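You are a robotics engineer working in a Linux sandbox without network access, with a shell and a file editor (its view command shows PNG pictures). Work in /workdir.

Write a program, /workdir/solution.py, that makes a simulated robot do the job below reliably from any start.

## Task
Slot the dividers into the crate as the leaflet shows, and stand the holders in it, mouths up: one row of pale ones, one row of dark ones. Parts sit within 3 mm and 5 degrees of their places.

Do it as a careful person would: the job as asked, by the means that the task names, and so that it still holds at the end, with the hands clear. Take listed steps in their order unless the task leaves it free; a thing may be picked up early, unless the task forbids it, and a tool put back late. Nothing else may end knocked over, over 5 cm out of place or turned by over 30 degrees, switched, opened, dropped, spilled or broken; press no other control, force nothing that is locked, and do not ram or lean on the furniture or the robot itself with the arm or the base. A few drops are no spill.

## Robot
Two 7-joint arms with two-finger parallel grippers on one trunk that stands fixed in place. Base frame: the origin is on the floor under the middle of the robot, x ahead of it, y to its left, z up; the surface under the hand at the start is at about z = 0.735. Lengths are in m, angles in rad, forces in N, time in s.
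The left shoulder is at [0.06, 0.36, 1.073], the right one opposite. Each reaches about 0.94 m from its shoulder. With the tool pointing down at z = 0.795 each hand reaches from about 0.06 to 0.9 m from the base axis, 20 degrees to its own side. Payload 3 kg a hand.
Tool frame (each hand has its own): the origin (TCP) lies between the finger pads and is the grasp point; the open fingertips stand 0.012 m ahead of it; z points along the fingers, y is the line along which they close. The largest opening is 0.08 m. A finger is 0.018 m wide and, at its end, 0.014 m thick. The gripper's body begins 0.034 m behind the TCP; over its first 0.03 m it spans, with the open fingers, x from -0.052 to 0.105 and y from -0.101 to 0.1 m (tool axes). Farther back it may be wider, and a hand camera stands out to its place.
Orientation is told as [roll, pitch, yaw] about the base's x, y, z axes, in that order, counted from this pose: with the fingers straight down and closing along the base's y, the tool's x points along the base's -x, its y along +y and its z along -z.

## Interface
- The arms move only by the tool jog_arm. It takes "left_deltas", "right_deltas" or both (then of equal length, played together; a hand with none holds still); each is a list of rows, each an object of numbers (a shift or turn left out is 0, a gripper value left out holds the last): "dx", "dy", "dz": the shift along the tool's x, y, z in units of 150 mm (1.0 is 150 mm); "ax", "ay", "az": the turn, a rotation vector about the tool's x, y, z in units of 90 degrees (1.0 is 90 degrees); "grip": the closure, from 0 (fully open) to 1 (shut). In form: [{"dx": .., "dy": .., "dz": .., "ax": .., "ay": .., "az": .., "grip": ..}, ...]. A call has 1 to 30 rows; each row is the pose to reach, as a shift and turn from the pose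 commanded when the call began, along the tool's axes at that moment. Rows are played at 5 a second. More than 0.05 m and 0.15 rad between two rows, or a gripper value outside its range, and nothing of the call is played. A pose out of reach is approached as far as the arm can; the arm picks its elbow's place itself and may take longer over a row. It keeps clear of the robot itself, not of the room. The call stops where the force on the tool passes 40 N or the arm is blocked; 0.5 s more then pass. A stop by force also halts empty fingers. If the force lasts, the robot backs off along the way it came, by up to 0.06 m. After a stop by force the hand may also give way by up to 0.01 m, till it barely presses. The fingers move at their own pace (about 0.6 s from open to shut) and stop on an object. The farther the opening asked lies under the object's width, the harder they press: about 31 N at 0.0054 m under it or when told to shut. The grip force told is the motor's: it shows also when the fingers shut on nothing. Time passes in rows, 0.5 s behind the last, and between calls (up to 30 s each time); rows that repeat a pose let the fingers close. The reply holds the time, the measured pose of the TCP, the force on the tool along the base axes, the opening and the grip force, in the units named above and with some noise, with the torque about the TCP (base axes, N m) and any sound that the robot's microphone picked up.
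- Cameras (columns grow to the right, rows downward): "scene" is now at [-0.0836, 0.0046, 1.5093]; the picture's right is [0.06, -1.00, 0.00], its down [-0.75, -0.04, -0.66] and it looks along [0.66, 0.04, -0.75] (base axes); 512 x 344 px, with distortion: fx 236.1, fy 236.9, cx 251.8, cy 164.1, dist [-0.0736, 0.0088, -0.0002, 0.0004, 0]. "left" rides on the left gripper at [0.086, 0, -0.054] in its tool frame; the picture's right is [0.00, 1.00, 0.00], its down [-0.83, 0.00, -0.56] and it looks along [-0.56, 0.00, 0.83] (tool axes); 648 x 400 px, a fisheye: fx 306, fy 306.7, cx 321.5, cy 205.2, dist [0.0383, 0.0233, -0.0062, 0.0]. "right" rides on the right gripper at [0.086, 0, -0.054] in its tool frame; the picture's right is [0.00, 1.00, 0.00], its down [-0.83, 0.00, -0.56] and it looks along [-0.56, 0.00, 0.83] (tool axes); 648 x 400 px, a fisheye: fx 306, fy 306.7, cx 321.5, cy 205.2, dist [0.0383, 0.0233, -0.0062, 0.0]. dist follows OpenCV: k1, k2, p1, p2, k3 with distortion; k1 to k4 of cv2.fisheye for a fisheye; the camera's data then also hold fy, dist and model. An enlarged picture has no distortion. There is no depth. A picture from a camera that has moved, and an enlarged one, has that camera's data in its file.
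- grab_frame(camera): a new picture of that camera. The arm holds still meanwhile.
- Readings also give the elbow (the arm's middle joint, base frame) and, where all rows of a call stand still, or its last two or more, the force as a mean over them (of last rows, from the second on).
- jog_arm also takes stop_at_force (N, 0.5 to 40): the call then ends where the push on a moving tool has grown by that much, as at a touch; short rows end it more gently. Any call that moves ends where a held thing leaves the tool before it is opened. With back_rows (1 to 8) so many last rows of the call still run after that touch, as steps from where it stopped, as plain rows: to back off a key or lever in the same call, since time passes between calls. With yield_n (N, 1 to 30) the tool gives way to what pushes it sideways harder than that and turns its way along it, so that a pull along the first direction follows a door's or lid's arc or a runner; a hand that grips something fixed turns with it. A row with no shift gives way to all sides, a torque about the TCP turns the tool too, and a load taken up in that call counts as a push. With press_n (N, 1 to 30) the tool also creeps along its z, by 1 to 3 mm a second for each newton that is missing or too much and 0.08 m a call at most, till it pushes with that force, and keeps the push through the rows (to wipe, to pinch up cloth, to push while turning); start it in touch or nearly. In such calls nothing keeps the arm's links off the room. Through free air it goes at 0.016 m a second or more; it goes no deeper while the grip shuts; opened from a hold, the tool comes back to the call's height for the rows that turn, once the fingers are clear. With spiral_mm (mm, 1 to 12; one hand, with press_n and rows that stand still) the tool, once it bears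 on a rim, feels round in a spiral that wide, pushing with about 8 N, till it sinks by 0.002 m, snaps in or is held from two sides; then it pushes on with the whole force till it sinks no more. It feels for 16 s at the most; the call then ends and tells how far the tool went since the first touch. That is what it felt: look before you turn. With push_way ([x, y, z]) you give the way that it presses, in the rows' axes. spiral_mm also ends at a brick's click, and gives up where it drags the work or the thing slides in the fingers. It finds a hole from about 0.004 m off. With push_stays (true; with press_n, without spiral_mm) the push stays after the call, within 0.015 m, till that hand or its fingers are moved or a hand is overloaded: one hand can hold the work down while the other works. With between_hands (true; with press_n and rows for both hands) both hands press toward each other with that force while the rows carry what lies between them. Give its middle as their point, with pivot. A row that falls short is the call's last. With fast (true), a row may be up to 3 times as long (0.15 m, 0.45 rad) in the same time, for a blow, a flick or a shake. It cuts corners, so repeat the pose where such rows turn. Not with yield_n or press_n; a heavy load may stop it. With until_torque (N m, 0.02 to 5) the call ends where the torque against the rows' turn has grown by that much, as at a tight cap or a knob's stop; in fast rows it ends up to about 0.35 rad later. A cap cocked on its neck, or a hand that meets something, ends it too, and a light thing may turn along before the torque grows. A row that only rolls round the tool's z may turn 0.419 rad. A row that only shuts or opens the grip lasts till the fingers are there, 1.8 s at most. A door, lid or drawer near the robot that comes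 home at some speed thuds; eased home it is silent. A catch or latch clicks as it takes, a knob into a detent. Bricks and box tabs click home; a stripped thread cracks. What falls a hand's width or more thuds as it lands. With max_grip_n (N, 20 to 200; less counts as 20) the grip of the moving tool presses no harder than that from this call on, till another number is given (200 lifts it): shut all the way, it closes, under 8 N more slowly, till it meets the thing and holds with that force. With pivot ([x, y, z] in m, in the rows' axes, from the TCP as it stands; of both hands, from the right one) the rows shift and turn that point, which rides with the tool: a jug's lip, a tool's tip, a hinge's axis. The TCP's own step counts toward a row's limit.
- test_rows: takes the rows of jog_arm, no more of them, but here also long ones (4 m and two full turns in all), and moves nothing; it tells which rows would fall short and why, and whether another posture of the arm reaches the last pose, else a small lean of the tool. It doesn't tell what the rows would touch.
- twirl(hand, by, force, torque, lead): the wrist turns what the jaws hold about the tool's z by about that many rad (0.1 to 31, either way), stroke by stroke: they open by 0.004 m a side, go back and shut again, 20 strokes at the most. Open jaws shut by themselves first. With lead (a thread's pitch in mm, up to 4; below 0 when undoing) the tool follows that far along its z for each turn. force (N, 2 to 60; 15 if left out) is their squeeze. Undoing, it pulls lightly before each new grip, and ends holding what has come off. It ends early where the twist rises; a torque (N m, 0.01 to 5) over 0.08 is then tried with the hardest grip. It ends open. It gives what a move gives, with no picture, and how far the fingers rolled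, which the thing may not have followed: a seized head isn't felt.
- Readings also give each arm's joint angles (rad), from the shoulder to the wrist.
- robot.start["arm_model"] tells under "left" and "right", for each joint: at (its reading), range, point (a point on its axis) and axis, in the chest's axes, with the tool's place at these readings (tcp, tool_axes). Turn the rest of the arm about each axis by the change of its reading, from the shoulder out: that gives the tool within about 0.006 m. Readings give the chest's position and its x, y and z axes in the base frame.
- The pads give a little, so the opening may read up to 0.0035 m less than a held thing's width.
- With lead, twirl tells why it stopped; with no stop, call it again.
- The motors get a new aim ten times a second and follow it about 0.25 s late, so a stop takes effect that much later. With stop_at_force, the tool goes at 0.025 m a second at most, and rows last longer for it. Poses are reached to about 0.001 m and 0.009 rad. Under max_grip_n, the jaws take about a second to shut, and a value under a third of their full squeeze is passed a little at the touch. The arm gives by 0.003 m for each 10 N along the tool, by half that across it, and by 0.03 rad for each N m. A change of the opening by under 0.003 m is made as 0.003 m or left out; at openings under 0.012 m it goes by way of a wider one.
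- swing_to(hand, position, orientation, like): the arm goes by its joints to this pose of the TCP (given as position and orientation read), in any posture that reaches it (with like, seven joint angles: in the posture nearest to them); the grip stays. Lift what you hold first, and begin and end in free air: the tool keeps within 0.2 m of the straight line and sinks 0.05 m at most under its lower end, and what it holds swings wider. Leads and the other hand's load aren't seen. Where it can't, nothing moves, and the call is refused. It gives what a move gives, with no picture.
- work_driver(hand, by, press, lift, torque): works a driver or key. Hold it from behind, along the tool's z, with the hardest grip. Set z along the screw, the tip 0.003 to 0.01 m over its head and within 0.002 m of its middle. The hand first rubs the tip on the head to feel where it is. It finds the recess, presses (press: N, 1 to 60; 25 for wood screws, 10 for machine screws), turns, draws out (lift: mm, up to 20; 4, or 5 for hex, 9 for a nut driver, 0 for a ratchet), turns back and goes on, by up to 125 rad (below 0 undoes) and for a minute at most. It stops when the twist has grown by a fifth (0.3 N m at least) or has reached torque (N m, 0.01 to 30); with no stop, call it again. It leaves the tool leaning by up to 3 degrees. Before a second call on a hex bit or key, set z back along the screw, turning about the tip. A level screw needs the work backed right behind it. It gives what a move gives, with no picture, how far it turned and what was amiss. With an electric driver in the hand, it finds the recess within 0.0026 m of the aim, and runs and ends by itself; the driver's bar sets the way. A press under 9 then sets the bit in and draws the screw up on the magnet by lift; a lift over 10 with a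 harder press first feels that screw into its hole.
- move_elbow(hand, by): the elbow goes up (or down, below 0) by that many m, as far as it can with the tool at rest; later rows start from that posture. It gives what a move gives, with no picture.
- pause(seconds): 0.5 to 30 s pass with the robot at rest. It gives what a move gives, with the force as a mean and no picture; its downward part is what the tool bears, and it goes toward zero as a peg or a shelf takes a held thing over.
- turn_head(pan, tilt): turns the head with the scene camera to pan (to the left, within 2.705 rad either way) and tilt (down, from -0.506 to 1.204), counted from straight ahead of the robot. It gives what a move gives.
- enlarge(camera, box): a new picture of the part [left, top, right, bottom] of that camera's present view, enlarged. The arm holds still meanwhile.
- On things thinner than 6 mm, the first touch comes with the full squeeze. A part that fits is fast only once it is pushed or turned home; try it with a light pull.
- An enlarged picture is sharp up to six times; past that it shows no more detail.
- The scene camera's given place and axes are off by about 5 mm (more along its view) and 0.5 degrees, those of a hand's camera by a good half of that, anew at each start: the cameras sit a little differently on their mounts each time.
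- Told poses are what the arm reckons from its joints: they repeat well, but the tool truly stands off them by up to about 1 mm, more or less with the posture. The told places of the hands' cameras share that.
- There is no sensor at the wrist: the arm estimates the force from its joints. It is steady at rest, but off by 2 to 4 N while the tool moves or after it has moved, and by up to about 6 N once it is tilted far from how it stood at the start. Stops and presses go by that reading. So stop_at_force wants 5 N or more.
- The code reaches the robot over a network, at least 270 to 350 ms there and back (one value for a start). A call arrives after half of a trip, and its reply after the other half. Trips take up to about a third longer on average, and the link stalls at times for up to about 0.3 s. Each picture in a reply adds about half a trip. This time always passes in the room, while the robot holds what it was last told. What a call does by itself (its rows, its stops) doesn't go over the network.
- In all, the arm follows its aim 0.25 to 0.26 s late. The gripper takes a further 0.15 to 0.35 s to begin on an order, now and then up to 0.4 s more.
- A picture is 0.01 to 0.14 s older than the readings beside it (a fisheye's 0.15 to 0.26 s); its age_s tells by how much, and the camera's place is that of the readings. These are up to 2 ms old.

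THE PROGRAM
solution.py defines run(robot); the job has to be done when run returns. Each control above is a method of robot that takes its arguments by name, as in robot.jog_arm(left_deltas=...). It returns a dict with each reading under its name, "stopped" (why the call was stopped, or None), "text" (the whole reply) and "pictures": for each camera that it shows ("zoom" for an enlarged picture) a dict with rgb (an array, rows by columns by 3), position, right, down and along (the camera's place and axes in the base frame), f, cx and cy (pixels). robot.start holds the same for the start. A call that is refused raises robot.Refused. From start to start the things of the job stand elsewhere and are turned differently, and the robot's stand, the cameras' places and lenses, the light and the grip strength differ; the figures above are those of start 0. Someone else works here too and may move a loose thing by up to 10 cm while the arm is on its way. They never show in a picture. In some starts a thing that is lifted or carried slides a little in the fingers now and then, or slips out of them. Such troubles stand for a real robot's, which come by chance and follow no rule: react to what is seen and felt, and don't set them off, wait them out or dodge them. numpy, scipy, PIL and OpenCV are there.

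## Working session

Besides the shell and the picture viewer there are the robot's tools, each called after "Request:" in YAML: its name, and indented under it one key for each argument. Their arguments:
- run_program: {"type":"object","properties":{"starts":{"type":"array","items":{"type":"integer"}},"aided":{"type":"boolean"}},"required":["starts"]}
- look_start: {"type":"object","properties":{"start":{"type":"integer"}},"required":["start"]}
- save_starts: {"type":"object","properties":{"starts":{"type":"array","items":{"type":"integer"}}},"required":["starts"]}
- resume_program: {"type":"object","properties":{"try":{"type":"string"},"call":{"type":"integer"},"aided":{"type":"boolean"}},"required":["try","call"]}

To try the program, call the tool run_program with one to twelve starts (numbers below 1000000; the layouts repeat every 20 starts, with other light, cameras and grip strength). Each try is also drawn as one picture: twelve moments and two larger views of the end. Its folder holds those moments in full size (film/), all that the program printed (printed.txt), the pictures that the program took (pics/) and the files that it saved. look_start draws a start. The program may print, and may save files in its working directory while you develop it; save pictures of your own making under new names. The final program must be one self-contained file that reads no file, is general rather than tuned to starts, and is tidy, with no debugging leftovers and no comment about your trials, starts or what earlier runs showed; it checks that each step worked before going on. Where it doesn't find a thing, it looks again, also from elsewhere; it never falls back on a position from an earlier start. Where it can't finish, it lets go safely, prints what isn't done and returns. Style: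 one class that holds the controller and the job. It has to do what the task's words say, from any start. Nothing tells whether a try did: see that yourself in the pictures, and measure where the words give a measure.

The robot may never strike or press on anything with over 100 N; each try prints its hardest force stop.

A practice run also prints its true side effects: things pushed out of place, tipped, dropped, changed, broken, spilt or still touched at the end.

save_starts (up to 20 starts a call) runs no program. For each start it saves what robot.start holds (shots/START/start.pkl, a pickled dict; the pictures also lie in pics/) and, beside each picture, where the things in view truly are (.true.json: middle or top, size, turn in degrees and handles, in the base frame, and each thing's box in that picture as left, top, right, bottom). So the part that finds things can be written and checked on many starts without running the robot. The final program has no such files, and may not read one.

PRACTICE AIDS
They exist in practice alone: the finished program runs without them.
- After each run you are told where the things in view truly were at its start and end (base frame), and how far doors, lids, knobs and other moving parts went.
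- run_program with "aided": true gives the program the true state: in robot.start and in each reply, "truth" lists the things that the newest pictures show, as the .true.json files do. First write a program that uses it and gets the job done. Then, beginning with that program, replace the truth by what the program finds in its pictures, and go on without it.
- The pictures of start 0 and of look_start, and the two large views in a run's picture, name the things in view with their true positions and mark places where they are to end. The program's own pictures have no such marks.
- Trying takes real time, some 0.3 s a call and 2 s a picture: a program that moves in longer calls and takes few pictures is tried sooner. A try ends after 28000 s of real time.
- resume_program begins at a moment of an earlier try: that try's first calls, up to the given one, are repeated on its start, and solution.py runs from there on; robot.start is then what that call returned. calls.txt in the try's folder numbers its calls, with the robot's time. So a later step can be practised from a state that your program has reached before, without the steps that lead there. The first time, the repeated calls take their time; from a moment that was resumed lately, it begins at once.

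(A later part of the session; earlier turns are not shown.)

```bash
cd /workdir && sed -n 801,1087p src/c_job.py; cat src/z_harness.py src/y_drill.py src/y_resume.py
```

```text
            self.trace("lost", load, self.opening(hand))
            load.state, self.held[hand] = "lost", None
            self.set_opening(hand, max(load.grip.opening, min(self.opening(hand) + 0.01, MAX_OPENING)))
        return self.held[hand] is not None

    def close_on(self, hand, part, grip):
        """Shuts the fingers. Returns whether they hold the part as planned."""
        self.set_opening(hand, 0)
        self.trace("gripped", part, self.opening(hand), grip.width)
        if not -0.003 - 0.05 * grip.width < self.opening(hand) - grip.width < 0.004 + 0.024 * abs(grip.skew):
            self.set_opening(hand, grip.opening)
            return False
        part.state, part.grip, part.grasp, self.held[hand] = "held", grip, inverse(grip.pose), part
        return True

    def hover(self, plan, opening):
        """Brings the hand over a part and measures it from there. Returns whether it is there."""
        hand, part, tool = plan.hand, plan.part, plan.tools[0]
        part.failures.append((hand, tool))
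        above = tool @ upright(0, 0, -0.10)
        above[2, 3] += max(0, SAFE_LEVEL - 0.01 - carry(above, hand_skin(opening))[:, 2].min())
        if not self.travel(hand, above, opening):
            return False
        views = [self.look(hand)]
        if part.astray or part.kind not in HOLDERS:
            views.append(self.zoom_on(part))
        if not self.update(part, views):
            part.state = "lost"
        return part.state == "loose"

    def drag(self, plan):
        """Presses lightly on a part and draws it along. Afterwards it has to be found again."""
        hand, part, before = plan.hand, plan.part, plan.part.pose
        if not self.hover(plan, 0) or np.abs(part.pose - before)[:3, 3].max() > 0.005:
            return
        start, end = plan.tools[:2]
        self.move(hand, start @ upright(0, 0, -0.10))
        self.move(hand, upright(0, 0, -0.008) @ start, 0.005, stop_at_force=6)
        self.trace("drag", untwist(inverse(start) @ self.tool(hand)))
        if np.linalg.norm(start[:3, 3] - self.tool(hand)[:3, 3]) < 0.015:
            self.move(hand, frame((end - start)[:3, 3]) @ self.aim[hand], 0.006,
                      press_n=7, push_way=(-start[2, :3]).tolist())
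            self.aim[hand], part.pose = self.tool(hand), plan.goal
            self.trace("dragged", untwist(inverse(end) @ self.tool(hand)))
        self.back_off(hand, 0.10)
        part.state = "lost"

    def pick(self, plan):
        """Looks at the part from near, grips it and lifts it. Returns success."""
        hand, part, grip, tool = plan.hand, plan.part, plan.grip, plan.tools[0]
        if not self.hover(plan, grip.opening):
            return False
        goal = part.pose @ plan.symmetry @ grip.way_in
        if np.abs(goal - tool).max() > 0.002 and self.cost(hand, goal, grip.opening, [part]) > UNFIT:
            return False
        self.move(hand, goal @ upright(0, 0, -0.10 if part.astray else -0.035))
        self.move(hand, goal, 0.005, stop_at_force=8)
        short_by = np.linalg.norm(goal[:3, 3] - self.tool(hand)[:3, 3])
        self.trace("descended", short_by)
        if short_by > 0.005 or not self.close_on(hand, part, grip):
            self.back_off(hand, 0.08)
            part.state = "lost"
            return False
        part.failures.pop()
        way = part.pose[:3, 2] if lean(part.pose) < 0.5 else UP
        self.move(hand, frame(0.06 * way) @ self.aim[hand], 0.012)
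        return self.holding(hand)

    def release(self, hand, pose):
        """Opens the fingers on a part that rests at this pose, and draws the hand back."""
        load = self.held[hand]
        self.set_opening(hand, load.grip.opening)
        load.state, load.pose, self.held[hand] = "loose", pose, None
        self.back_off(hand, 0.10)

    def sight(self, hand):
        """Measures the crate and the part that is held over it. Returns the tool's pose in the
        picture and how far the part has moved in the fingers, or None if either is gone."""
        if not self.holding(hand):
            return None
        view = self.look(hand)
        self.held[hand].pose = view.tool @ self.held[hand].grasp
        if not (self.update_crate([view])
                or self.update_crate([self.look(OTHER[hand]), self.zoom_on(self.crate)])):
            return None
        return view.tool, self.measure_load(hand, view)

    def align(self, hand, place, height, tolerance):
        """Brings the held part exactly over its place, going by the cameras. Returns success."""
        load = self.held[hand]
        for attempt in range(5):
            seen = self.sight(hand)
            if not seen:
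                return False
            goal = upright(0, 0, height) @ self.crate.pose @ place @ inverse(load.grasp)
            ends = carry(load.grasp, load.model.hull[0, :4])
            off = np.abs(carry(goal, ends) - carry(seen[0], ends))
            self.trace("off", off.max(0))
            if off[:, :2].max() < tolerance + 0.0002 * attempt and off.max() < 0.003:
                return True
            if off[:, :2].max() > 0.03 and height < SAFE_HEIGHT:
                return False
            self.move(hand, goal @ inverse(seen[0]) @ self.aim[hand])
        return False

    def lower(self, hand, place, level):
        """Lowers the held part straight down to a level over its seat, or on to the seat.
        Returns whether it got there without shifting in the fingers."""
        load = self.held[hand]
        seat = (self.crate.pose @ place @ inverse(load.grasp))[2, 3]
        goal = upright(0, 0, seat + (level or -0.003) - self.aim[hand][2, 3]) @ self.aim[hand]
        for force in (9,) if load.kind in HOLDERS else (10, 14, 18):
            self.move(hand, goal, 0.005, stop_at_force=force)
            left = self.tool(hand)[2, 3] - seat - level
            self.trace("lowered", level, left, self.readings[hand + "_ft_force"])
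            if left < 0.002 or not self.holding(hand):
                break
        seen = self.sight(hand)
        return bool(seen) and seen[1] < 0.003 and left < 0.003

    def insert(self, hand, place):
        """One try at getting the held part from high over its place down on to the crate's floor."""
        load, rim = self.held[hand], CRATE_H - CRATE_FLOOR
        if load.kind in HOLDERS:
            return (self.align(hand, place, SAFE_HEIGHT, 0.0008)
                    and self.lower(hand, place, 0.02) and self.lower(hand, place, 0))
        return (self.align(hand, place, SAFE_HEIGHT, 0.004)
                and self.move(hand, upright(0, 0, rim + 0.01) @ self.crate.pose @ place @ inverse(load.grasp), 0.02)
                and self.align(hand, place, rim + 0.01, 0.0005)
                and self.lower(hand, place, rim - 0.01) and self.lower(hand, place, 0))

    def put(self, hand):
        """Puts the held part into the crate and checks that it sits there."""
        load = self.held[hand]
        for _ in range(4):
            cost, place, suited = self.best_place(hand, load, load.grip, load.grasp)
            if cost > UNFIT:
                return
            over = upright(0, 0, SAFE_HEIGHT) @ self.crate.pose @ suited @ inverse(load.grasp)
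            if self.travel(hand, over) and self.insert(hand, suited):
                self.release(hand, self.crate.pose @ suited)
                load.state, load.place, load.astray = "placed", place, False
                view = self.look(hand)
                self.update_crate([view])
                self.check(load, [view])
                return
            self.rise(hand, max(0, over[2, 3] - self.aim[hand][2, 3]), 0.01)
            if not self.holding(hand):
                return

    def set_down(self, hand, goal):
        """Sets the held part down at a pose outside the crate."""
        load = self.held[hand]
        high = upright(0, 0, SAFE_LEVEL - TABLE) @ goal
        self.travel(hand, high @ inverse(load.grasp))
        if self.holding(hand):
            self.measure_load(hand, self.look(hand))
            self.move(hand, high @ inverse(load.grasp))
            self.move(hand, upright(0, 0, -0.004) @ goal @ inverse(load.grasp), 0.005, stop_at_force=8)
        if self.holding(hand):
            self.trace("set down", untwist(inverse(goal) @ self.tool(hand) @ load.grasp))
            self.release(hand, goal)
            load.astray = lean(goal) > 0.1
            if not self.update(load, [self.look(hand)]):
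                load.state = "lost"

    def hand_over(self, plan):
        """Passes the held divider to the other hand. Returns success."""
        giver, taker, part = plan.hand, OTHER[plan.hand], plan.part
        if not (self.travel(giver, plan.tools[1]) and self.holding(giver)):
            return False
        part.pose, part.astray = self.tool(giver) @ part.grasp, True
        near = part.pose @ plan.grip.taker.pose @ upright(0, 0, -0.08)
        if not (self.cross(taker, near @ upright(0, 0, -0.08), plan.grip.taker.opening) and self.move(taker, near)):
            return False
        self.measure_load(giver, self.look(giver))
        self.update(part, [self.look(taker), self.zoom_on(part)])
        goal = part.pose @ plan.grip.taker.pose
        self.move(taker, goal @ upright(0, 0, -0.035))
        self.move(taker, goal, 0.005, stop_at_force=8)
        opening = part.grip.opening
        if not (self.holding(giver) and self.close_on(taker, part, plan.grip.taker)):
            self.back_off(taker, 0.08)
            return False
        self.held[giver] = None
        self.set_opening(giver, opening)
        self.back_off(giver, 0.14)
        return self.holding(taker)

    def let_go(self, hand):
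        """Sets down what the hand still holds: a holder on a bare spot, a divider in its rack."""
        if not self.holding(hand):
            return
        load = self.held[hand]
        if load.kind in HOLDERS:
            goal = self.best_rest(hand, load, load.grip, load.grasp)[1]
        else:
            racks = [rack.pose @ symmetry for rack in self.fixtures for symmetry in symmetries(load.kind)
                     if rack.kind == load.kind + " rack" and self.stands_free(load, rack.pose)]
            goal = min(racks, default=None,
                       key=lambda pose: self.cost(hand, pose @ inverse(load.grasp), load.grip.opening, [load]))
        if goal is None or self.cost(hand, goal @ inverse(load.grasp), load.grip.opening, [load]) > UNFIT:
            x, y, _ = (self.free_spots(load, 0.05) or [load.pose[:3, 3]])[0]
            goal = upright(x, y, 0) @ frame(axes=self.tool(hand)[:3, :3]) @ load.grasp
            goal[2, 3] += TABLE - carry(goal, load.model.hull[0])[:, 2].min()
        self.set_down(hand, goal)

    def check(self, part, views):
        """Whether a placed part sits in its place. If not, it is loose or lost again."""
        place = self.crate.pose @ part.place
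        fit = fit_pose(views, part.model, place, self.hiding(part), (0.003, 0.003, 0, 0, 0, 0.05))
        miss = untwist(inverse(place) @ fit.pose)
        self.trace("check", part, fit, miss)
        if fit.score < 0.45 and fit.count > 40:
            part.state = "lost"
        elif part.kind in HOLDERS and (np.hypot(*miss[:2]) > 0.0025 or abs(miss[5]) > np.radians(4)):
            part.state, part.pose, part.astray = "loose", fit.pose, True
        return part.state == "placed"

    def settle(self, part, views):
        """Counts a part as placed if it was found standing in one of its places."""
        for place, symmetry in product(self.free_places(part.kind), symmetries(part.kind)):
            miss = untwist(inverse(self.crate.pose @ place @ symmetry) @ part.pose)
            if np.linalg.norm(miss[:3]) < 0.003 and np.linalg.norm(miss[3:]) < np.radians(5):
                part.state, part.place, part.astray = "placed", place, False
                self.check(part, views)

    def inspect(self, kinds):
        """Looks at the placed parts of these kinds from two sides. Returns whether all sit well."""
        hand = max(HANDS, key=lambda h: -abs(self.aim[h][1, 3] - self.crate.pose[1, 3]))
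        yaw = heading(self.crate.pose) + np.pi / 2
        views = self.study(hand, self.crate.pose[:3, 3], yaw - SIDE[hand] * np.array([-0.5, 1.0]))
        if not views or not self.update_crate(views):
            views = self.look_around()
            self.update_crate(views)
        return all([self.check(part, views) for part in self.parts
                    if part.kind in kinds and part.state == "placed"])

    # ---- the job

    def trace(self, *items):
        pass

    def carry_out(self, plan):
        hand = plan.hand
        if plan.grip is None:
            self.drag(plan)
        elif self.pick(plan):
            if plan.grip.taker:
                if self.hand_over(plan):
                    self.put(OTHER[hand])
            elif plan.goal is None:
                self.put(hand)
            else:
                self.set_down(hand, plan.goal)
        for hand in HANDS:
            self.let_go(hand)

    def fill(self, kinds):
        """Places all parts of these kinds, kind after kind, and inspects them. Returns success."""
        for _ in range(40):
            if any(part.state == "lost" for part in self.parts) and not self.find_lost():
                return False
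            kind = next((kind for kind in kinds if self.free_places(kind)), None)
            if kind is None:
                if self.inspect(kinds):
                    return True
                continue
            plan = self.next_plan(kind)
            if plan is None:
                return False
            self.trace("plan", plan.part, plan.hand, plan.cost, plan.grip)
            self.carry_out(plan)
        return False

    def run(self):
        done = self.get_bearings() and self.fill(("long", "short")) and self.fill(HOLDERS)
        self.park(*HANDS)
        if done:
            print("Done: the dividers and both rows of holders are in the crate.")
        else:
            print("Not done. Still to be put into the crate:",
                  {kind: len(self.free_places(kind)) for kind in COUNTS})


def run(robot):
    CrateJob(robot).run()


# ======== development harness (not part of the final program)
import pickle as _pickle, time as _time
class _Spy:
    def __init__(s, robot):
        s.r = robot; s.start = robot.start; s.Refused = robot.Refused; s.n = 0; s.truth = robot.start.get("truth", []); s.log = []
        s.clock = 0; s.t0 = _time.time()
    def __getattr__(s, name):
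        f = getattr(s.r, name)
        def call(**k):
            if s.n >= 900 or _time.time() - s.t0 > 3300: raise SystemExit('dev cap')
            out = f(**k); s.n += 1
            s.truth = out.get("truth", s.truth); s.clock = out.get("clock", s.clock)
            extra = [l for l in out["text"].split("\n") if l and not l.startswith(("clock", "left_", "right_", "chest", "head pan", "taken", "left joints", "right joints"))]
            extra = [e for e in extra if "has an f, cx" not in e and "every row" not in e and "as was asked" not in e]
            if extra: print(f"   [{s.n}] TEXT", [e.split("; the commanded")[0] for e in extra])
            kept = {a: b for a, b in out.items() if a != "text" or name == "test_rows"}
            kept["pictures"] = {c: dict(p, rgb=cv2.imencode(".png", p["rgb"])[1]) for c, p in out.get("pictures", {}).items()}
            s.log.append((name, k, kept))
            return out
        return call
_NAMES = {"crate": "carrying crate", "long": "long divider", "short": "short divider", "pale": "bare holder", "dark": "stained holder", "leaflet": "leaflet"}
_HH = {"crate": .035, "long": .029, "short": .029, "pale": .059, "dark": .059, "leaflet": .1325}
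def _fmt(job, x):
    if isinstance(x, Record) and hasattr(x, "kind"):
        if "rack" in x.kind: return x.kind
        c = carry(x.pose, (0, 0, _HH[x.kind])); t = [t for t in job.robot.truth if t["name"] == _NAMES[x.kind]]
        s = f"{x.kind}({c[0]:.3f},{c[1]:.3f},{c[2]:.3f} y{np.degrees(heading(x.pose)):.1f} l{np.degrees(lean(x.pose)):.1f} s{x.score:.2f}" + (f" b{x.bright:.0f}" if hasattr(x, "bright") else "")
        if t:
            t = min(t, key=lambda t: np.linalg.norm(c - t["centre"])); d = (c - t["centre"]) * 1000
            s += f" err {d[0]:.1f},{d[1]:.1f},{d[2]:.1f} {wrap(np.degrees(heading(x.pose)) - t['yaw'], 90 if x.kind in HOLDERS else 180):.1f}d t{t['tilt']}"
        return s + ")"
    if isinstance(x, Record) and hasattr(x, "way_in"): return f"grip[{np.round(x.pose[:3,3]*1000).tolist()} z{np.round(x.pose[:3,2],2).tolist()} w{x.width*1000:.0f} sk{x.skew}" + (f" taker{x.taker.pose[0,3]}]" if x.taker else "]")
    if isinstance(x, Record) and hasattr(x, "count"): return f"fit[s{x.score:.2f} n{x.count:.0f} e{np.round(x.errors * 1000, 1).tolist()}]"
    if isinstance(x, np.ndarray): return "m" + str(np.round(x * 1000, 1).tolist())
    if isinstance(x, dict): return str({k: _fmt(job, v) for k, v in x.items()})
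    if isinstance(x, list) and x and isinstance(x[0], Record): return "".join("\n      " + _fmt(job, v) for v in x)
    if isinstance(x, float): return f"{x:.4f}"
    return str(x)[:40] if items_short(x) else str(x)
def items_short(x): return isinstance(x, str) and x.startswith("stopped")
_CASES = []
def _trace(job, *items):
    if items[0] == "views":
        return
        load = job.held[items[1]]
        vs = [dict(camera=v.camera, pic=dict(v.lens, rgb=cv2.imencode(".png", v.lens["rgb"])[1]), told=v.told.copy(), error=v.error.copy(), hands=v.hands, tool=v.tool, opening=v.opening) for v in items[2]]
        _CASES.append(dict(n=job.robot.n, hand=items[1], kind=load.kind, grip=load.grip.pose, grasp=load.grasp.copy(), views=vs, others=hulls(job.things()),
                           truth=[t for t in job.robot.truth if t["name"] == _NAMES[load.kind]], things=[(t.kind, t.pose.copy()) for t in job.things()]))
        return
    print(f"[{job.robot.n} {job.robot.clock:.0f}s]", *[_fmt(job, x) for x in items], flush=True)
    if items[0] in ("truth", "lost"):
        print("   TRUTH", [(t["name"][:5], t["centre"], t["yaw"], t["tilt"]) for t in job.robot.truth if t["tilt"]])
CrateJob.trace = _trace
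def run(robot):
    spy = _Spy(robot); t0 = _time.time(); c0 = _time.process_time()
    job = CrateJob(spy)
    try:
        job.run()
    except SystemExit:
        print('DEV CAP')
    finally:
        print("real", round(_time.time() - t0), "cpu", round(_time.process_time() - c0), "calls", spy.n)
        print(" " * 2500)
        _pickle.dump(_CASES, open("cases.pkl", "wb"))
        _pickle.dump((robot.start, spy.log), open("log.pkl", "wb"))

# dev: lets parts fall on purpose at some point of the carry, to practise the recovery
_rng = None
_play = CrateJob.play
def _play_drop(job, hand, poses, opening=None, **options):
    load = job.held[hand]
    if load and job.drop_at is not None and not options and opening is None and load.grip.width < 0.01:
        path = np.cumsum(np.linalg.norm(np.diff([job.aim[hand][:3, 3]] + [p[:3, 3] for p in poses], axis=0), axis=1))
        k = int(np.searchsorted(path, job.drop_at))
        if k < min(len(poses), 26):
            poses = poses[:k + 2]
            rows = [job.row(hand, p, 0.02 if i >= k - 1 else None) for i, p in enumerate(poses + [poses[-1]] * 2)]
            job.readings.update(job.robot.jog_arm(**{hand + "_deltas": rows})); job.aim[hand] = job.tool(hand)
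            job.drop_at = None
            job.set_opening(hand, 0); job.trace("DROP", job.tool(hand)[:3, 3])
            return False
        job.drop_at -= path[-1]
    return _play(job, hand, poses, opening, **options)
CrateJob.play = _play_drop
def _snap(job):
    _pickle.dump(({k: v for k, v in vars(job).items() if k != "robot"}, dict(job.robot.start), job.robot.truth, None), open(f"snap_{job.robot.n}.pkl", "wb"))
def _drill(job):
    global _rng
    _rng = np.random.default_rng(int(abs(job.robot.start["left_position"][0]) * 1e4) + DRILL_SEED)
    job.drop_at = None
    job.get_bearings()
    for k, kind in enumerate(DRILL):
        job.drop_at = _rng.uniform(*DRILL_RANGE) if kind.endswith("!") else None
        kind = kind.rstrip("!"); dropped = job.drop_at is not None
        before = len(job.free_places(kind)); why = "tries"
        for _ in range(9):
            if any(p.state == "lost" for p in job.parts):
                _snap(job)
                if not job.find_lost():
                    why = "not found"; break
            if len(job.free_places(kind)) < before and not any(p.astray and p.kind == kind and p.state == "loose" for p in job.parts):
                why = None; break
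            if any(p.astray and p.state == "loose" for p in job.parts): _snap(job)
            plan = job.next_plan(kind)
            if plan is None:
                why = "no plan"; break
            job.trace("plan", plan.part, plan.hand, plan.cost, plan.grip, "goal" * (plan.goal is not None))
            job.carry_out(plan)
        if dropped or why: job.trace("DRILL", k, kind, why or "ok")
        if why: break
    job.park(*HANDS)
CrateJob.run = _drill
DRILL, DRILL_SEED, DRILL_RANGE = ("long!", "short!", "short", "short!", "pale!", "pale", "pale!"), 0, (0.15, 0.33)

# dev: goes on from a saved state
def run(robot):
    spy = _Spy(robot); t0 = _time.time(); c0 = _time.process_time()
    d, st, truth, _ = _pickle.load(open(open("/workdir/tmp/resume.txt").read().split()[0], "rb"))
    job = CrateJob.__new__(CrateJob); vars(job).update(d); job.lane = NO_SOLIDS; job.robot = spy; spy.start = st; spy.truth = truth
    for t in [job.crate, *job.fixtures, *job.parts]: t.model = MODELS[t.kind]
    job.fixtures = [f for f in job.fixtures if f.kind not in COUNTS] + [f for f in job.fixtures if f.kind in COUNTS]
    try:
        targets = [p for p in job.parts if p.state == "lost" or p.state == "loose" and p.astray]
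        for _ in range(10):
            if any(p.state == "lost" for p in job.parts) and not job.find_lost():
                job.trace("RESUME not found"); break
            left = [p for p in targets if p.state != "placed"]
            if not left:
                job.trace("RESUME ok"); break
            _pickle.dump(({k: v for k, v in vars(job).items() if k != "robot"}, st, spy.truth, None), open(f"snap_r{spy.n}.pkl", "wb"))
            plan = job.next_plan(left[0].kind)
            if plan is None:
                job.trace("RESUME no plan"); break
            job.trace("plan", plan.part, plan.hand, plan.cost, plan.grip)
            job.carry_out(plan)
        job.park(*HANDS)
    except SystemExit:
        print("DEV CAP")
    finally:
        print("real", round(_time.time() - t0), "cpu", round(_time.process_time() - c0), "calls", spy.n, " " * 2500)
        _pickle.dump((st, spy.log), open("log.pkl", "wb"))
```

```bash
cd /workdir && ls runs | tail -12 && for s in 6 16 25; do echo "=== $s"; grep -E "DRILL|DROP|plan|fallen|standing|lost|TEXT|real" runs/016_start${s}/printed.txt 2>/dev/null | sed -E 's/, /,/g' | cut -c1-170 | head -60; done
```

```text
014_start33
014_start35
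014_start36
014_start38
014_start39
015_start1
016_start11
016_start16
016_start25
016_start3
016_start38
016_start6
=== 6
[37 94s] plan long(0.335,0.101,0.772 y90.1 l0.0 s0.75 err 0.4,0.5,0.0 0.1d t0) left 1.0879 grip[[0.0,0.0,49.0] z[0.0,0.0,-1.0] w6 sk0] 
[50 119s] DROP m[490.0,68.6,902.8]
[51 121s] lost long(0.491,0.069,0.910 y-79.5 l0.4 s0.75 err 0.8,1.8,138.1 0.5d t0) 0.0000
[73 170s] fallen long(0.497,0.070,0.773 y100.4 l166.2 s0.75 err 6.9,2.9,0.9 0.4d t0) fit[s0.64 n1234 e[1.0,0.1,0.2,3.9,2.0,0.8]]
[75 205s] plan long(0.497,0.070,0.773 y100.4 l166.2 s0.75 err 6.9,2.9,0.9 0.4d t0) left 4.8930 grip[[45.0,0.0,9.0] z[0.0,0.0,1.0] w6 sk0 taker0.0] goal
[80 216s] plan long(0.497,0.068,0.773 y100.2 l165.9 s0.75 err 7.3,0.5,0.6 0.2d t0) right 5.1334 grip[[45.0,0.0,9.0] z[0.0,0.0,1.0] w6 sk0 taker0.0] goal
   [101] TEXT ['right hand out of reach,approached as far as the arm can: row 6 (row 6: joint 5,6 at its end (1 is at the shoulder); short by 0.017 m and 0.017 rad)']
   [102] TEXT ['right hand out of reach,approached as far as the arm can: row 17 (row 17: joint 5,6 at its end (1 is at the shoulder); short by 0.012 m and 0.087 rad)']
[129 311s] DRILL 0 long ok
   [131] TEXT ['right hand would fall short: row 1,2,3,4,5,6,7,8 (row 1: joint 3,5 at its end (1 is at the shoulder); short by 0.003 m and 0.052 rad; another posture of t
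   [132] TEXT ['right hand would fall short: row 1,2,3,4,5,6,7,8 (row 1: joint 3,5 at its end (1 is at the shoulder); short by 0.004 m and 0.052 rad; another posture of t
   [133] TEXT ['right hand would fall short: row 1,2,3,4,5,6,7,8,9,10 (row 1: joint 5,6 at its end (1 is at the shoulder); short by 0.057 m and 0.367 rad; another posture
   [134] TEXT ['right hand would fall short: row 1,2,3,4,5,6,7,8,9,10 (row 1: joint 5,6 at its end (1 is at the shoulder); short by 0.058 m and 0.384 rad; another posture
   [135] TEXT ['right hand out of reach,approached as far as the arm can: row 5 (row 5: joint 5,6 at its end (1 is at the shoulder); short by 0.007 m and 0.052 rad)']
[136 320s] plan short(0.540,-0.150,0.772 y-0.0 l0.0 s0.78) left 3.0256 grip[[-20.0,0.0,49.0] z[0.0,0.0,-1.0] w6 sk0] 
   [137] TEXT ['right hand out of reach,approached as far as the arm can: row 3 (row 3: joint 5,6 at its end (1 is at the shoulder); short by 0.013 m and 0.087 rad)']
   [145] TEXT ['right hand out of reach,approached as far as the arm can: row 2 (row 2: joint 5,6 at its end (1 is at the shoulder); short by 0.007 m and 0.07 rad)']
[147 346s] DROP m[488.0,21.8,929.1]
[148 347s] lost short(0.508,0.025,0.909 y8.9 l0.1 s0.78 err -23.3,44.9,101.1 -3.1d t90) 0.0000
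   [151] TEXT ['right hand out of reach,approached as far as the arm can: row 2 (row 2: joint 5,6 at its end (1 is at the shoulder); short by 0.008 m and 0.052 rad)']
   [160] TEXT ['right hand out of reach,approached as far as the arm can: row 2 (row 2: joint 5,6 at its end (1 is at the shoulder); short by 0.007 m and 0.07 rad)']
   [164] TEXT ['right hand out of reach,approached as far as the arm can: row 2 (row 2: joint 5,6 at its end (1 is at the shoulder); short by 0.007 m and 0.07 rad)']
   [167] TEXT ['right hand out of reach,approached as far as the arm can: row 2 (row 2: joint 5,6 at its end (1 is at the shoulder); short by 0.008 m and 0.07 rad)']
   [171] TEXT ['left hand out of reach,approached as far as the arm can: row 1']
   [172] TEXT ['right hand out of reach,approached as far as the arm can: row 2 (row 2: joint 5,6 at its end (1 is at the shoulder); short by 0.008 m and 0.052 rad)']
[173 394s] fallen short(0.340,0.078,0.766 y-89.9 l30.0 s0.78 err -191.0,98.2,-42.0 78.1d t90) fit[s0.51 n768 e[0.5,0.3,0.3,4.3,3.8,3.2]]
   [175] TEXT ['right hand would fall short: row 1,2,3,4,5,6,7,8 (row 1: joint 3,5 at its end (1 is at the shoulder); short by 0.185 m and 0.105 rad; another posture of t
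   [176] TEXT ['right hand out of reach,approached as far as the arm can: row 2 (row 2: joint 5,6 at its end (1 is at the shoulder); short by 0.007 m and 0.07 rad)']
   [177] TEXT ['left hand would fall short: row 2 (row 2: joint 4 at its end (1 is at the shoulder); short by 0.187 m and 0.227 rad; another posture of the arm reaches th
   [178] TEXT ['right hand would fall short: row 1,2,3,4,5,6,7,8 (row 1: joint 3,5 at its end (1 is at the shoulder); short by 0.176 m and 0.105 rad; another posture of t
   [179] TEXT ['right hand out of reach,approached as far as the arm can: row 2 (row 2: joint 5,6 at its end (1 is at the shoulder); short by 0.008 m and 0.07 rad)']
   [180] TEXT ['left hand would fall short: row 2,3 (row 2: joint 4 at its end (1 is at the shoulder); short by 0.19 m and 0.244 rad; another posture of the arm reaches t
   [181] TEXT ['right hand would fall short: row 1,2,3,4,5,6,7 (row 1: joint 3,5 at its end (1 is at the shoulder); short by 0.179 m and 0.14 rad; another posture of the 
   [182] TEXT ['right hand out of reach,approached as far as the arm can: row 2 (row 2: joint 5,6 at its end (1 is at the shoulder); short by 0.008 m and 0.07 rad)']
[183 434s] plan short(0.340,0.078,0.766 y-89.9 l30.0 s0.78 err -191.0,98.2,-42.0 78.1d t90) left 4.5001 grip[[-20.0,0.0,49.0] z[0.0,0.0,-1.0] w6 sk0.25] 
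   [184] TEXT ['right hand out of reach,approached as far as the arm can: row 2 (row 2: joint 5,6 at its end (1 is at the shoulder); short by 0.008 m and 0.07 rad)']
   [189] TEXT ['right hand out of reach,approached as far as the arm can: row 2 (row 2: joint 5,6 at its end (1 is at the shoulder); short by 0.009 m and 0.07 rad)']
   [198] TEXT ['right hand out of reach,approached as far as the arm can: row 2 (row 2: joint 5,6 at its end (1 is at the shoulder); short by 0.008 m and 0.087 rad)']
   [202] TEXT ['right hand out of reach,approached as far as the arm can: row 1 (row 1: joint 5,6 at its end (1 is at the shoulder); short by 0.003 m and 0.017 rad)']
   [205] TEXT ['right hand out of reach,approached as far as the arm can: row 1 (row 1: joint 5,6 at its end (1 is at the shoulder); short by 0.003 m and 0.017 rad)']
   [209] TEXT ['right hand out of reach,approached as far as the arm can: row 2 (row 2: joint 5,6 at its end (1 is at the shoulder); short by 0.009 m and 0.07 rad)']
   [211] TEXT ['right hand out of reach,approached as far as the arm can: row 2 (row 2: joint 5,6 at its end (1 is at the shoulder); short by 0.009 m and 0.087 rad)']
   [215] TEXT ['right hand out of reach,approached as far as the arm can: row 2 (row 2: joint 5,6 at its end (1 is at the shoulder); short by 0.009 m and 0.087 rad)']
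   [218] TEXT ['right hand out of reach,approached as far as the arm can: row 1 (row 1: joint 5,6 at its end (1 is at the shoulder); short by 0.003 m and 0.017 rad)']
   [222] TEXT ['left hand out of reach,approached as far as the arm can: row 1']
   [223] TEXT ['right hand out of reach,approached as far as the arm can: row 2 (row 2: joint 5,6 at its end (1 is at the shoulder); short by 0.009 m and 0.07 rad)']
   [226] TEXT ['right hand out of reach,approached as far as the arm can: row 2 (row 2: joint 5,6 at its end (1 is at the shoulder); short by 0.006 m and 0.07 rad)']
   [228] TEXT ['right hand out of reach,approached as far as the arm can: row 2 (row 2: joint 5,6 at its end (1 is at the shoulder); short by 0.012 m and 0.052 rad)']
   [230] TEXT ['right hand out of reach,approached as far as the arm can: row 2 (row 2: joint 1,3,5,6 at its end (1 is at the shoulder); short by 0.004 m and 0.052 rad)']
   [233] TEXT ['right hand out of reach,approached as far as the arm can: row 1 (row 1: joint 1,3,5,6 at its end (1 is at the shoulder); short by 0.005 m and 0.017 rad)']
[234 590s] fallen short(0.532,-0.020,0.809 y11.5 l89.9 s0.78 err 0.6,0.3,1.2 -0.5d t90) fit[s0.85 n786 e[0.3,0.5,0.6,5.0,3.5,3.1]]
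   [235] TEXT ['right hand out of reach,approached as far as the arm can: row 1 (row 1: joint 1,3,5,6 at its end (1 is at the shoulder); short by 0.003 m and 0.017 rad)']
[236 621s] plan short(0.532,-0.020,0.809 y11.5 l89.9 s0.78 err 0.6,0.3,1.2 -0.5d t90) left 8.6897 grip[[60.0,-9.0,30.0] z[0.0,1.0,-0.06] w58 sk0.0 taker-0.045] goal
   [237] TEXT ['right hand out of reach,approached as far as the arm can: row 1 (row 1: joint 5,6 at its end (1 is at the shoulder); short by 0.004 m and 0.035 rad)']
   [242] TEXT ['right hand would fall short: row 1,2,3,4,5,6,7,8 (row 1: joint 1,3,5,6 at its end (1 is at the shoulder); short by 0.093 m and 0.454 rad; another posture 
   [243] TEXT ['right hand out of reach,approached as far as the arm can: row 1 (row 1: joint 5,6 at its end (1 is at the shoulder); short by 0.004 m and 0.035 rad)']
[244 637s] plan short(0.531,-0.020,0.809 y11.7 l90.1 s0.78 err 0.2,-0.3,0.5 -0.3d t90) left 9.0416 grip[[60.0,12.0,29.0] z[0.0,-1.0,0.0] w58 sk0.0 taker-0.02] goal
   [245] TEXT ['right hand out of reach,approached as far as the arm can: row 1 (row 1: joint 5,6 at its end (1 is at the shoulder); short by 0.004 m and 0.035 rad)']
   [249] TEXT ['right hand out of reach,approached as far as the arm can: row 1 (row 1: joint 5,6 at its end (1 is at the shoulder); short by 0.004 m and 0.035 rad)']
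   [250] TEXT ['left hand would fall short: row 4,5,6,7 (row 4: joint 7 at its end (1 is at the shoulder); short by 0.007 m and 1.204 rad; another posture of the arm reac
=== 16
[37 92s] plan long(0.385,0.050,0.772 y90.0 l0.0 s0.75 err -0.1,-0.2,0.0 0.0d t0) left 1.3173 grip[[0.0,0.0,49.0] z[0.0,0.0,-1.0] w6 sk0] 
[46 113s] DROP m[435.1,54.1,929.3]
[47 115s] lost long(0.435,0.054,0.909 y-90.0 l0.1 s0.75 err -48.9,-3.9,131.3 7.0d t89) 0.0000
[69 165s] fallen long(0.484,0.057,0.778 y-96.7 l89.1 s0.75 err 0.1,-0.7,0.1 0.3d t89) fit[s0.83 n1476 e[0.1,0.2,0.1,5.1,0.8,1.5]]
[71 200s] plan pale(0.418,0.308,0.794 y16.9 l0.0 s0.79 err 0.1,-0.0,0.0 -0.1d t0) left 1.0256 grip[[0.0,-31.0,100.0] z[0.0,0.05,-1.0] w5 sk0.0] goal
[88 234s] plan dark(0.560,0.308,0.794 y46.6 l0.0 s0.76 err 0.0,-0.6,0.0 -0.4d t0) left 1.1597 grip[[0.0,-31.0,100.0] z[0.0,0.05,-1.0] w5 sk0.0] goal
[107 304s] plan long(0.484,0.057,0.778 y-96.7 l89.1 s0.75 err 0.1,-0.7,0.1 0.3d t89) left 3.8636 None goal
[135 374s] fallen long(0.489,0.058,0.778 y85.2 l89.4 s0.75 err -1.0,-0.1,1.2 0.2d t89) fit[s0.81 n1451 e[0.1,0.2,0.1,5.3,0.8,1.5]]
[137 409s] plan long(0.489,0.058,0.778 y85.2 l89.4 s0.75 err -1.0,-0.1,1.2 0.2d t89) left 3.8696 None goal
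[165 479s] fallen long(0.493,0.059,0.778 y-93.1 l90.5 s0.75 err -0.6,-0.4,1.3 -0.1d t90) fit[s0.81 n1476 e[0.1,0.2,0.1,5.1,0.8,1.5]]
[167 514s] plan long(0.493,0.059,0.778 y-93.1 l90.5 s0.75 err -0.6,-0.4,1.3 -0.1d t90) right 5.5925 grip[[84.0,-5.0,29.0] z[-0.3,0.96,0.0] w58 sk0.0 taker0.0] goal
[223 610s] DRILL 0 long ok
[225 615s] plan short(0.589,-0.200,0.772 y-0.1 l0.0 s0.71 err -1.1,-0.5,0.0 -0.1d t0) right 2.5469 grip[[-20.0,0.0,49.0] z[0.0,0.0,-1.0] w6 sk0] 
[234 637s] DROP m[515.2,-69.5,928.2]
[235 638s] lost short(0.535,-0.070,0.909 y-0.6 l0.5 s0.71 err 19.3,88.2,167.1 -20.6d t100) 0.0000
[257 686s] fallen short(0.516,-0.159,0.742 y-160.6 l98.9 s0.71 err 0.2,-0.6,-0.3 -0.6d t100) fit[s0.84 n641 e[0.2,0.3,0.1,13.3,2.6,5.9]]
[259 721s] plan short(0.590,-0.256,0.772 y-0.0 l0.0 s0.68 err -0.5,-0.6,0.0 -0.0d t0) right 3.0822 grip[[-20.0,0.0,49.0] z[0.0,0.0,-1.0] w6 sk0] 
[291 773s] plan short(0.590,-0.311,0.772 y0.0 l0.0 s0.69 err -0.4,-0.7,0.0 0.0d t0) right 3.2037 grip[[-20.0,0.0,49.0] z[0.0,0.0,-1.0] w6 sk0] 
[324 828s] plan dark(0.442,-0.285,0.794 y71.0 l0.0 s0.70 err -0.1,-1.3,0.0 -0.0d t0) right 1.0568 grip[[0.0,-31.0,100.0] z[0.0,0.05,-1.0] w5 sk0.0] goal
[341 878s] plan short(0.516,-0.159,0.742 y-160.6 l98.9 s0.71 err 0.2,-0.6,-0.3 -0.6d t100) right 6.2776 None goal
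   [347] TEXT ['stops so far: 1,the hardest at 40 N','stopped in row 22 (right hand): the force on the tool passed its limit at 40 N (the readings are from after the stop
   [348] TEXT ['stops so far: 1,the hardest at 40 N']
   [349] TEXT ['stops so far: 1,the hardest at 40 N']
   [350] TEXT ['stops so far: 1,the hardest at 40 N']
   [359] TEXT ['stops so far: 1,the hardest at 40 N']
   [360] TEXT ['stops so far: 1,the hardest at 40 N']
   [362] TEXT ['stops so far: 1,the hardest at 40 N']
   [364] TEXT ['stops so far: 1,the hardest at 40 N']
   [366] TEXT ['stops so far: 1,the hardest at 40 N']
   [367] TEXT ['stops so far: 1,the hardest at 40 N']
[368 952s] fallen short(0.614,-0.124,0.737 y-159.9 l90.1 s0.71 err 0.5,0.6,-0.9 0.1d t90) fit[s0.86 n727 e[0.1,0.3,0.1,11.8,2.2,4.1]]
   [369] TEXT ['stops so far: 1,the hardest at 40 N']
   [370] TEXT ['right hand would fall short: row 4,5,6,7 (row 4: joint 7 at its end (1 is at the shoulder); short by 0.011 m and 0.436 rad; another posture of the arm rea
[371 986s] plan short(0.614,-0.124,0.737 y-159.9 l90.1 s0.71 err 0.5,0.6,-0.9 0.1d t90) left 8.6429 grip[[60.0,-10.0,29.0] z[0.0,1.0,0.0] w58 sk0.0 taker-0.02] goal
   [372] TEXT ['stops so far: 1,the hardest at 40 N']
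   [375] TEXT ['stops so far: 1,the hardest at 40 N']
   [376] TEXT ['stops so far: 1,the hardest at 40 N']
   [377] TEXT ['stops so far: 1,the hardest at 40 N']
   [378] TEXT ['stops so far: 1,the hardest at 40 N']
   [379] TEXT ['stops so far: 1,the hardest at 40 N']
   [380] TEXT ['stops so far: 1,the hardest at 40 N','stopped in row 4 (left hand): the held thing left the tool']
[380 1013s] lost short(0.612,-0.125,0.882 y20.0 l90.1 s0.71 err -26.3,-8.2,139.8 -11.0d t95) 0.0000
   [381] TEXT ['stops so far: 1,the hardest at 40 N']
   [382] TEXT ['stops so far: 1,the hardest at 40 N']
   [383] TEXT ['stops so far: 1,the hardest at 40 N']
   [384] TEXT ['right hand out of reach,approached as far as the arm can: row 1','stops so far: 1,the hardest at 40 N']
   [393] TEXT ['stops so far: 1,the hardest at 40 N']
   [394] TEXT ['left hand out of reach,approached as far as the arm can: row 1','stops so far: 1,the hardest at 40 N']
   [395] TEXT ['stops so far: 1,the hardest at 40 N']
   [397] TEXT ['stops so far: 1,the hardest at 40 N']
   [399] TEXT ['stops so far: 1,the hardest at 40 N']
   [401] TEXT ['stops so far: 1,the hardest at 40 N']
   [402] TEXT ['stops so far: 1,the hardest at 40 N']
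[403 1064s] fallen short(0.638,-0.117,0.741 y-149.2 l93.0 s0.71 err -0.1,0.5,-0.7 -0.2d t93) fit[s0.83 n792 e[0.2,0.3,0.1,10.1,2.2,4.0]]
[403 1064s] DRILL 1 short no plan
real 2748 cpu 860 calls 403
=== 25
[37 94s] plan long(0.335,-0.100,0.772 y90.0 l0.0 s0.75 err 0.1,0.0,0.0 0.0d t0) right 1.0846 grip[[0.0,0.0,49.0] z[0.0,0.0,-1.0] w6 sk0] 
   [45] TEXT ['heard: thud']
[46 116s] DROP m[462.3,-98.9,929.5]
[47 117s] lost long(0.462,-0.099,0.910 y89.1 l0.2 s0.75 err 62.4,2.0,171.5 1.1d t90) 0.0000
[69 166s] fallen long(0.400,-0.101,0.737 y-91.5 l90.1 s0.75 err -0.3,-0.5,-1.1 0.5d t90) fit[s0.82 n1329 e[0.1,0.3,0.1,7.2,0.9,1.9]]
[71 201s] plan pale(0.364,0.205,0.794 y8.7 l0.0 s0.80 err 0.4,0.7,0.0 -0.3d t0) left 1.0443 grip[[0.0,-31.0,100.0] z[0.0,0.05,-1.0] w5 sk0.0] goal
[88 235s] plan dark(0.466,0.138,0.794 y10.5 l0.0 s0.78 err 0.2,-0.1,0.0 0.5d t0) left 1.1051 grip[[0.0,-31.0,100.0] z[0.0,0.05,-1.0] w5 sk0.0] goal
[106 308s] plan long(0.400,-0.101,0.737 y-91.5 l90.1 s0.75 err -0.3,-0.5,-1.1 0.5d t90) right 4.9372 None goal
   [112] TEXT ['stops so far: 1,the hardest at 40 N','stopped in row 8 (right hand): the force on the tool passed its limit at 40 N (the readings are from after the stop)
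   [113] TEXT ['stops so far: 1,the hardest at 40 N']
   [114] TEXT ['stops so far: 1,the hardest at 40 N']
   [115] TEXT ['stops so far: 1,the hardest at 40 N']
   [124] TEXT ['stops so far: 1,the hardest at 40 N']
   [125] TEXT ['stops so far: 1,the hardest at 40 N']
   [126] TEXT ['stops so far: 1,the hardest at 40 N']
   [128] TEXT ['stops so far: 1,the hardest at 40 N']
   [130] TEXT ['stops so far: 1,the hardest at 40 N']
   [132] TEXT ['stops so far: 1,the hardest at 40 N']
   [133] TEXT ['stops so far: 1,the hardest at 40 N']
[134 382s] fallen long(0.402,-0.083,0.737 y-91.6 l89.7 s0.75 err 0.5,-0.0,-0.5 0.4d t90) fit[s0.78 n1226 e[0.2,0.3,0.1,7.1,1.2,2.1]]
   [135] TEXT ['stops so far: 1,the hardest at 40 N']
   [136] TEXT ['right hand out of reach,approached as far as the arm can: row 1','stops so far: 1,the hardest at 40 N']
[137 419s] plan long(0.402,-0.083,0.737 y-91.6 l89.7 s0.75 err 0.5,-0.0,-0.5 0.4d t90) left 4.9216 None goal
   [138] TEXT ['stops so far: 1,the hardest at 40 N']
   [139] TEXT ['stops so far: 1,the hardest at 40 N']
   [142] TEXT ['stops so far: 1,the hardest at 40 N']
   [143] TEXT ['stops so far: 1,the hardest at 40 N']
   [144] TEXT ['stops so far: 1,the hardest at 40 N']
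   [145] TEXT ['stops so far: 1,the hardest at 40 N']
   [146] TEXT ['stops so far: 1,the hardest at 40 N']
   [147] TEXT ['stops so far: 1,the hardest at 40 N']
   [148] TEXT ['left hand out of reach,approached as far as the arm can: row 1','stops so far: 1,the hardest at 40 N']
   [149] TEXT ['stops so far: 1,the hardest at 40 N']
   [158] TEXT ['stops so far: 1,the hardest at 40 N']
   [159] TEXT ['left hand out of reach,approached as far as the arm can: row 1','stops so far: 1,the hardest at 40 N']
   [160] TEXT ['stops so far: 1,the hardest at 40 N']
   [161] TEXT ['stops so far: 1,the hardest at 40 N']
   [163] TEXT ['stops so far: 1,the hardest at 40 N']
   [165] TEXT ['stops so far: 1,the hardest at 40 N']
   [167] TEXT ['stops so far: 1,the hardest at 40 N']
   [168] TEXT ['left hand out of reach,approached as far as the arm can: row 1','stops so far: 1,the hardest at 40 N']
   [169] TEXT ['stops so far: 1,the hardest at 40 N']
   [170] TEXT ['right hand out of reach,approached as far as the arm can: row 1','stops so far: 1,the hardest at 40 N']
[171 503s] fallen long(0.404,-0.018,0.737 y-91.4 l89.6 s0.75 err 0.6,-0.7,-0.5 0.6d t90) fit[s0.77 n1351 e[0.1,0.2,0.1,6.8,1.0,2.0]]
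   [172] TEXT ['stops so far: 1,the hardest at 40 N']
[173 538s] plan long(0.404,-0.018,0.737 y-91.4 l89.6 s0.75 err 0.6,-0.7,-0.5 0.6d t90) left 7.1634 grip[[140.0,-10.0,29.0] z[0.0,1.0,0.0] w58 sk0.0 taker0.0] goal
   [174] TEXT ['stops so far: 1,the hardest at 40 N']
   [177] TEXT ['stops so far: 1,the hardest at 40 N']
   [178] TEXT ['stops so far: 1,the hardest at 40 N']
   [179] TEXT ['stops so far: 1,the hardest at 40 N']
   [180] TEXT ['stops so far: 1,the hardest at 40 N']
   [181] TEXT ['stops so far: 1,the hardest at 40 N']
   [182] TEXT ['stops so far: 1,the hardest at 40 N']
   [183] TEXT ['stops so far: 1,the hardest at 40 N']
   [189] TEXT ['stops so far: 1,the hardest at 40 N']
   [190] TEXT ['stops so far: 1,the hardest at 40 N']
   [191] TEXT ['stops so far: 1,the hardest at 40 N']
   [192] TEXT ['stops so far: 1,the hardest at 40 N']
   [193] TEXT ['stops so far: 1,the hardest at 40 N']
   [194] TEXT ['stops so far: 1,the hardest at 40 N']
```

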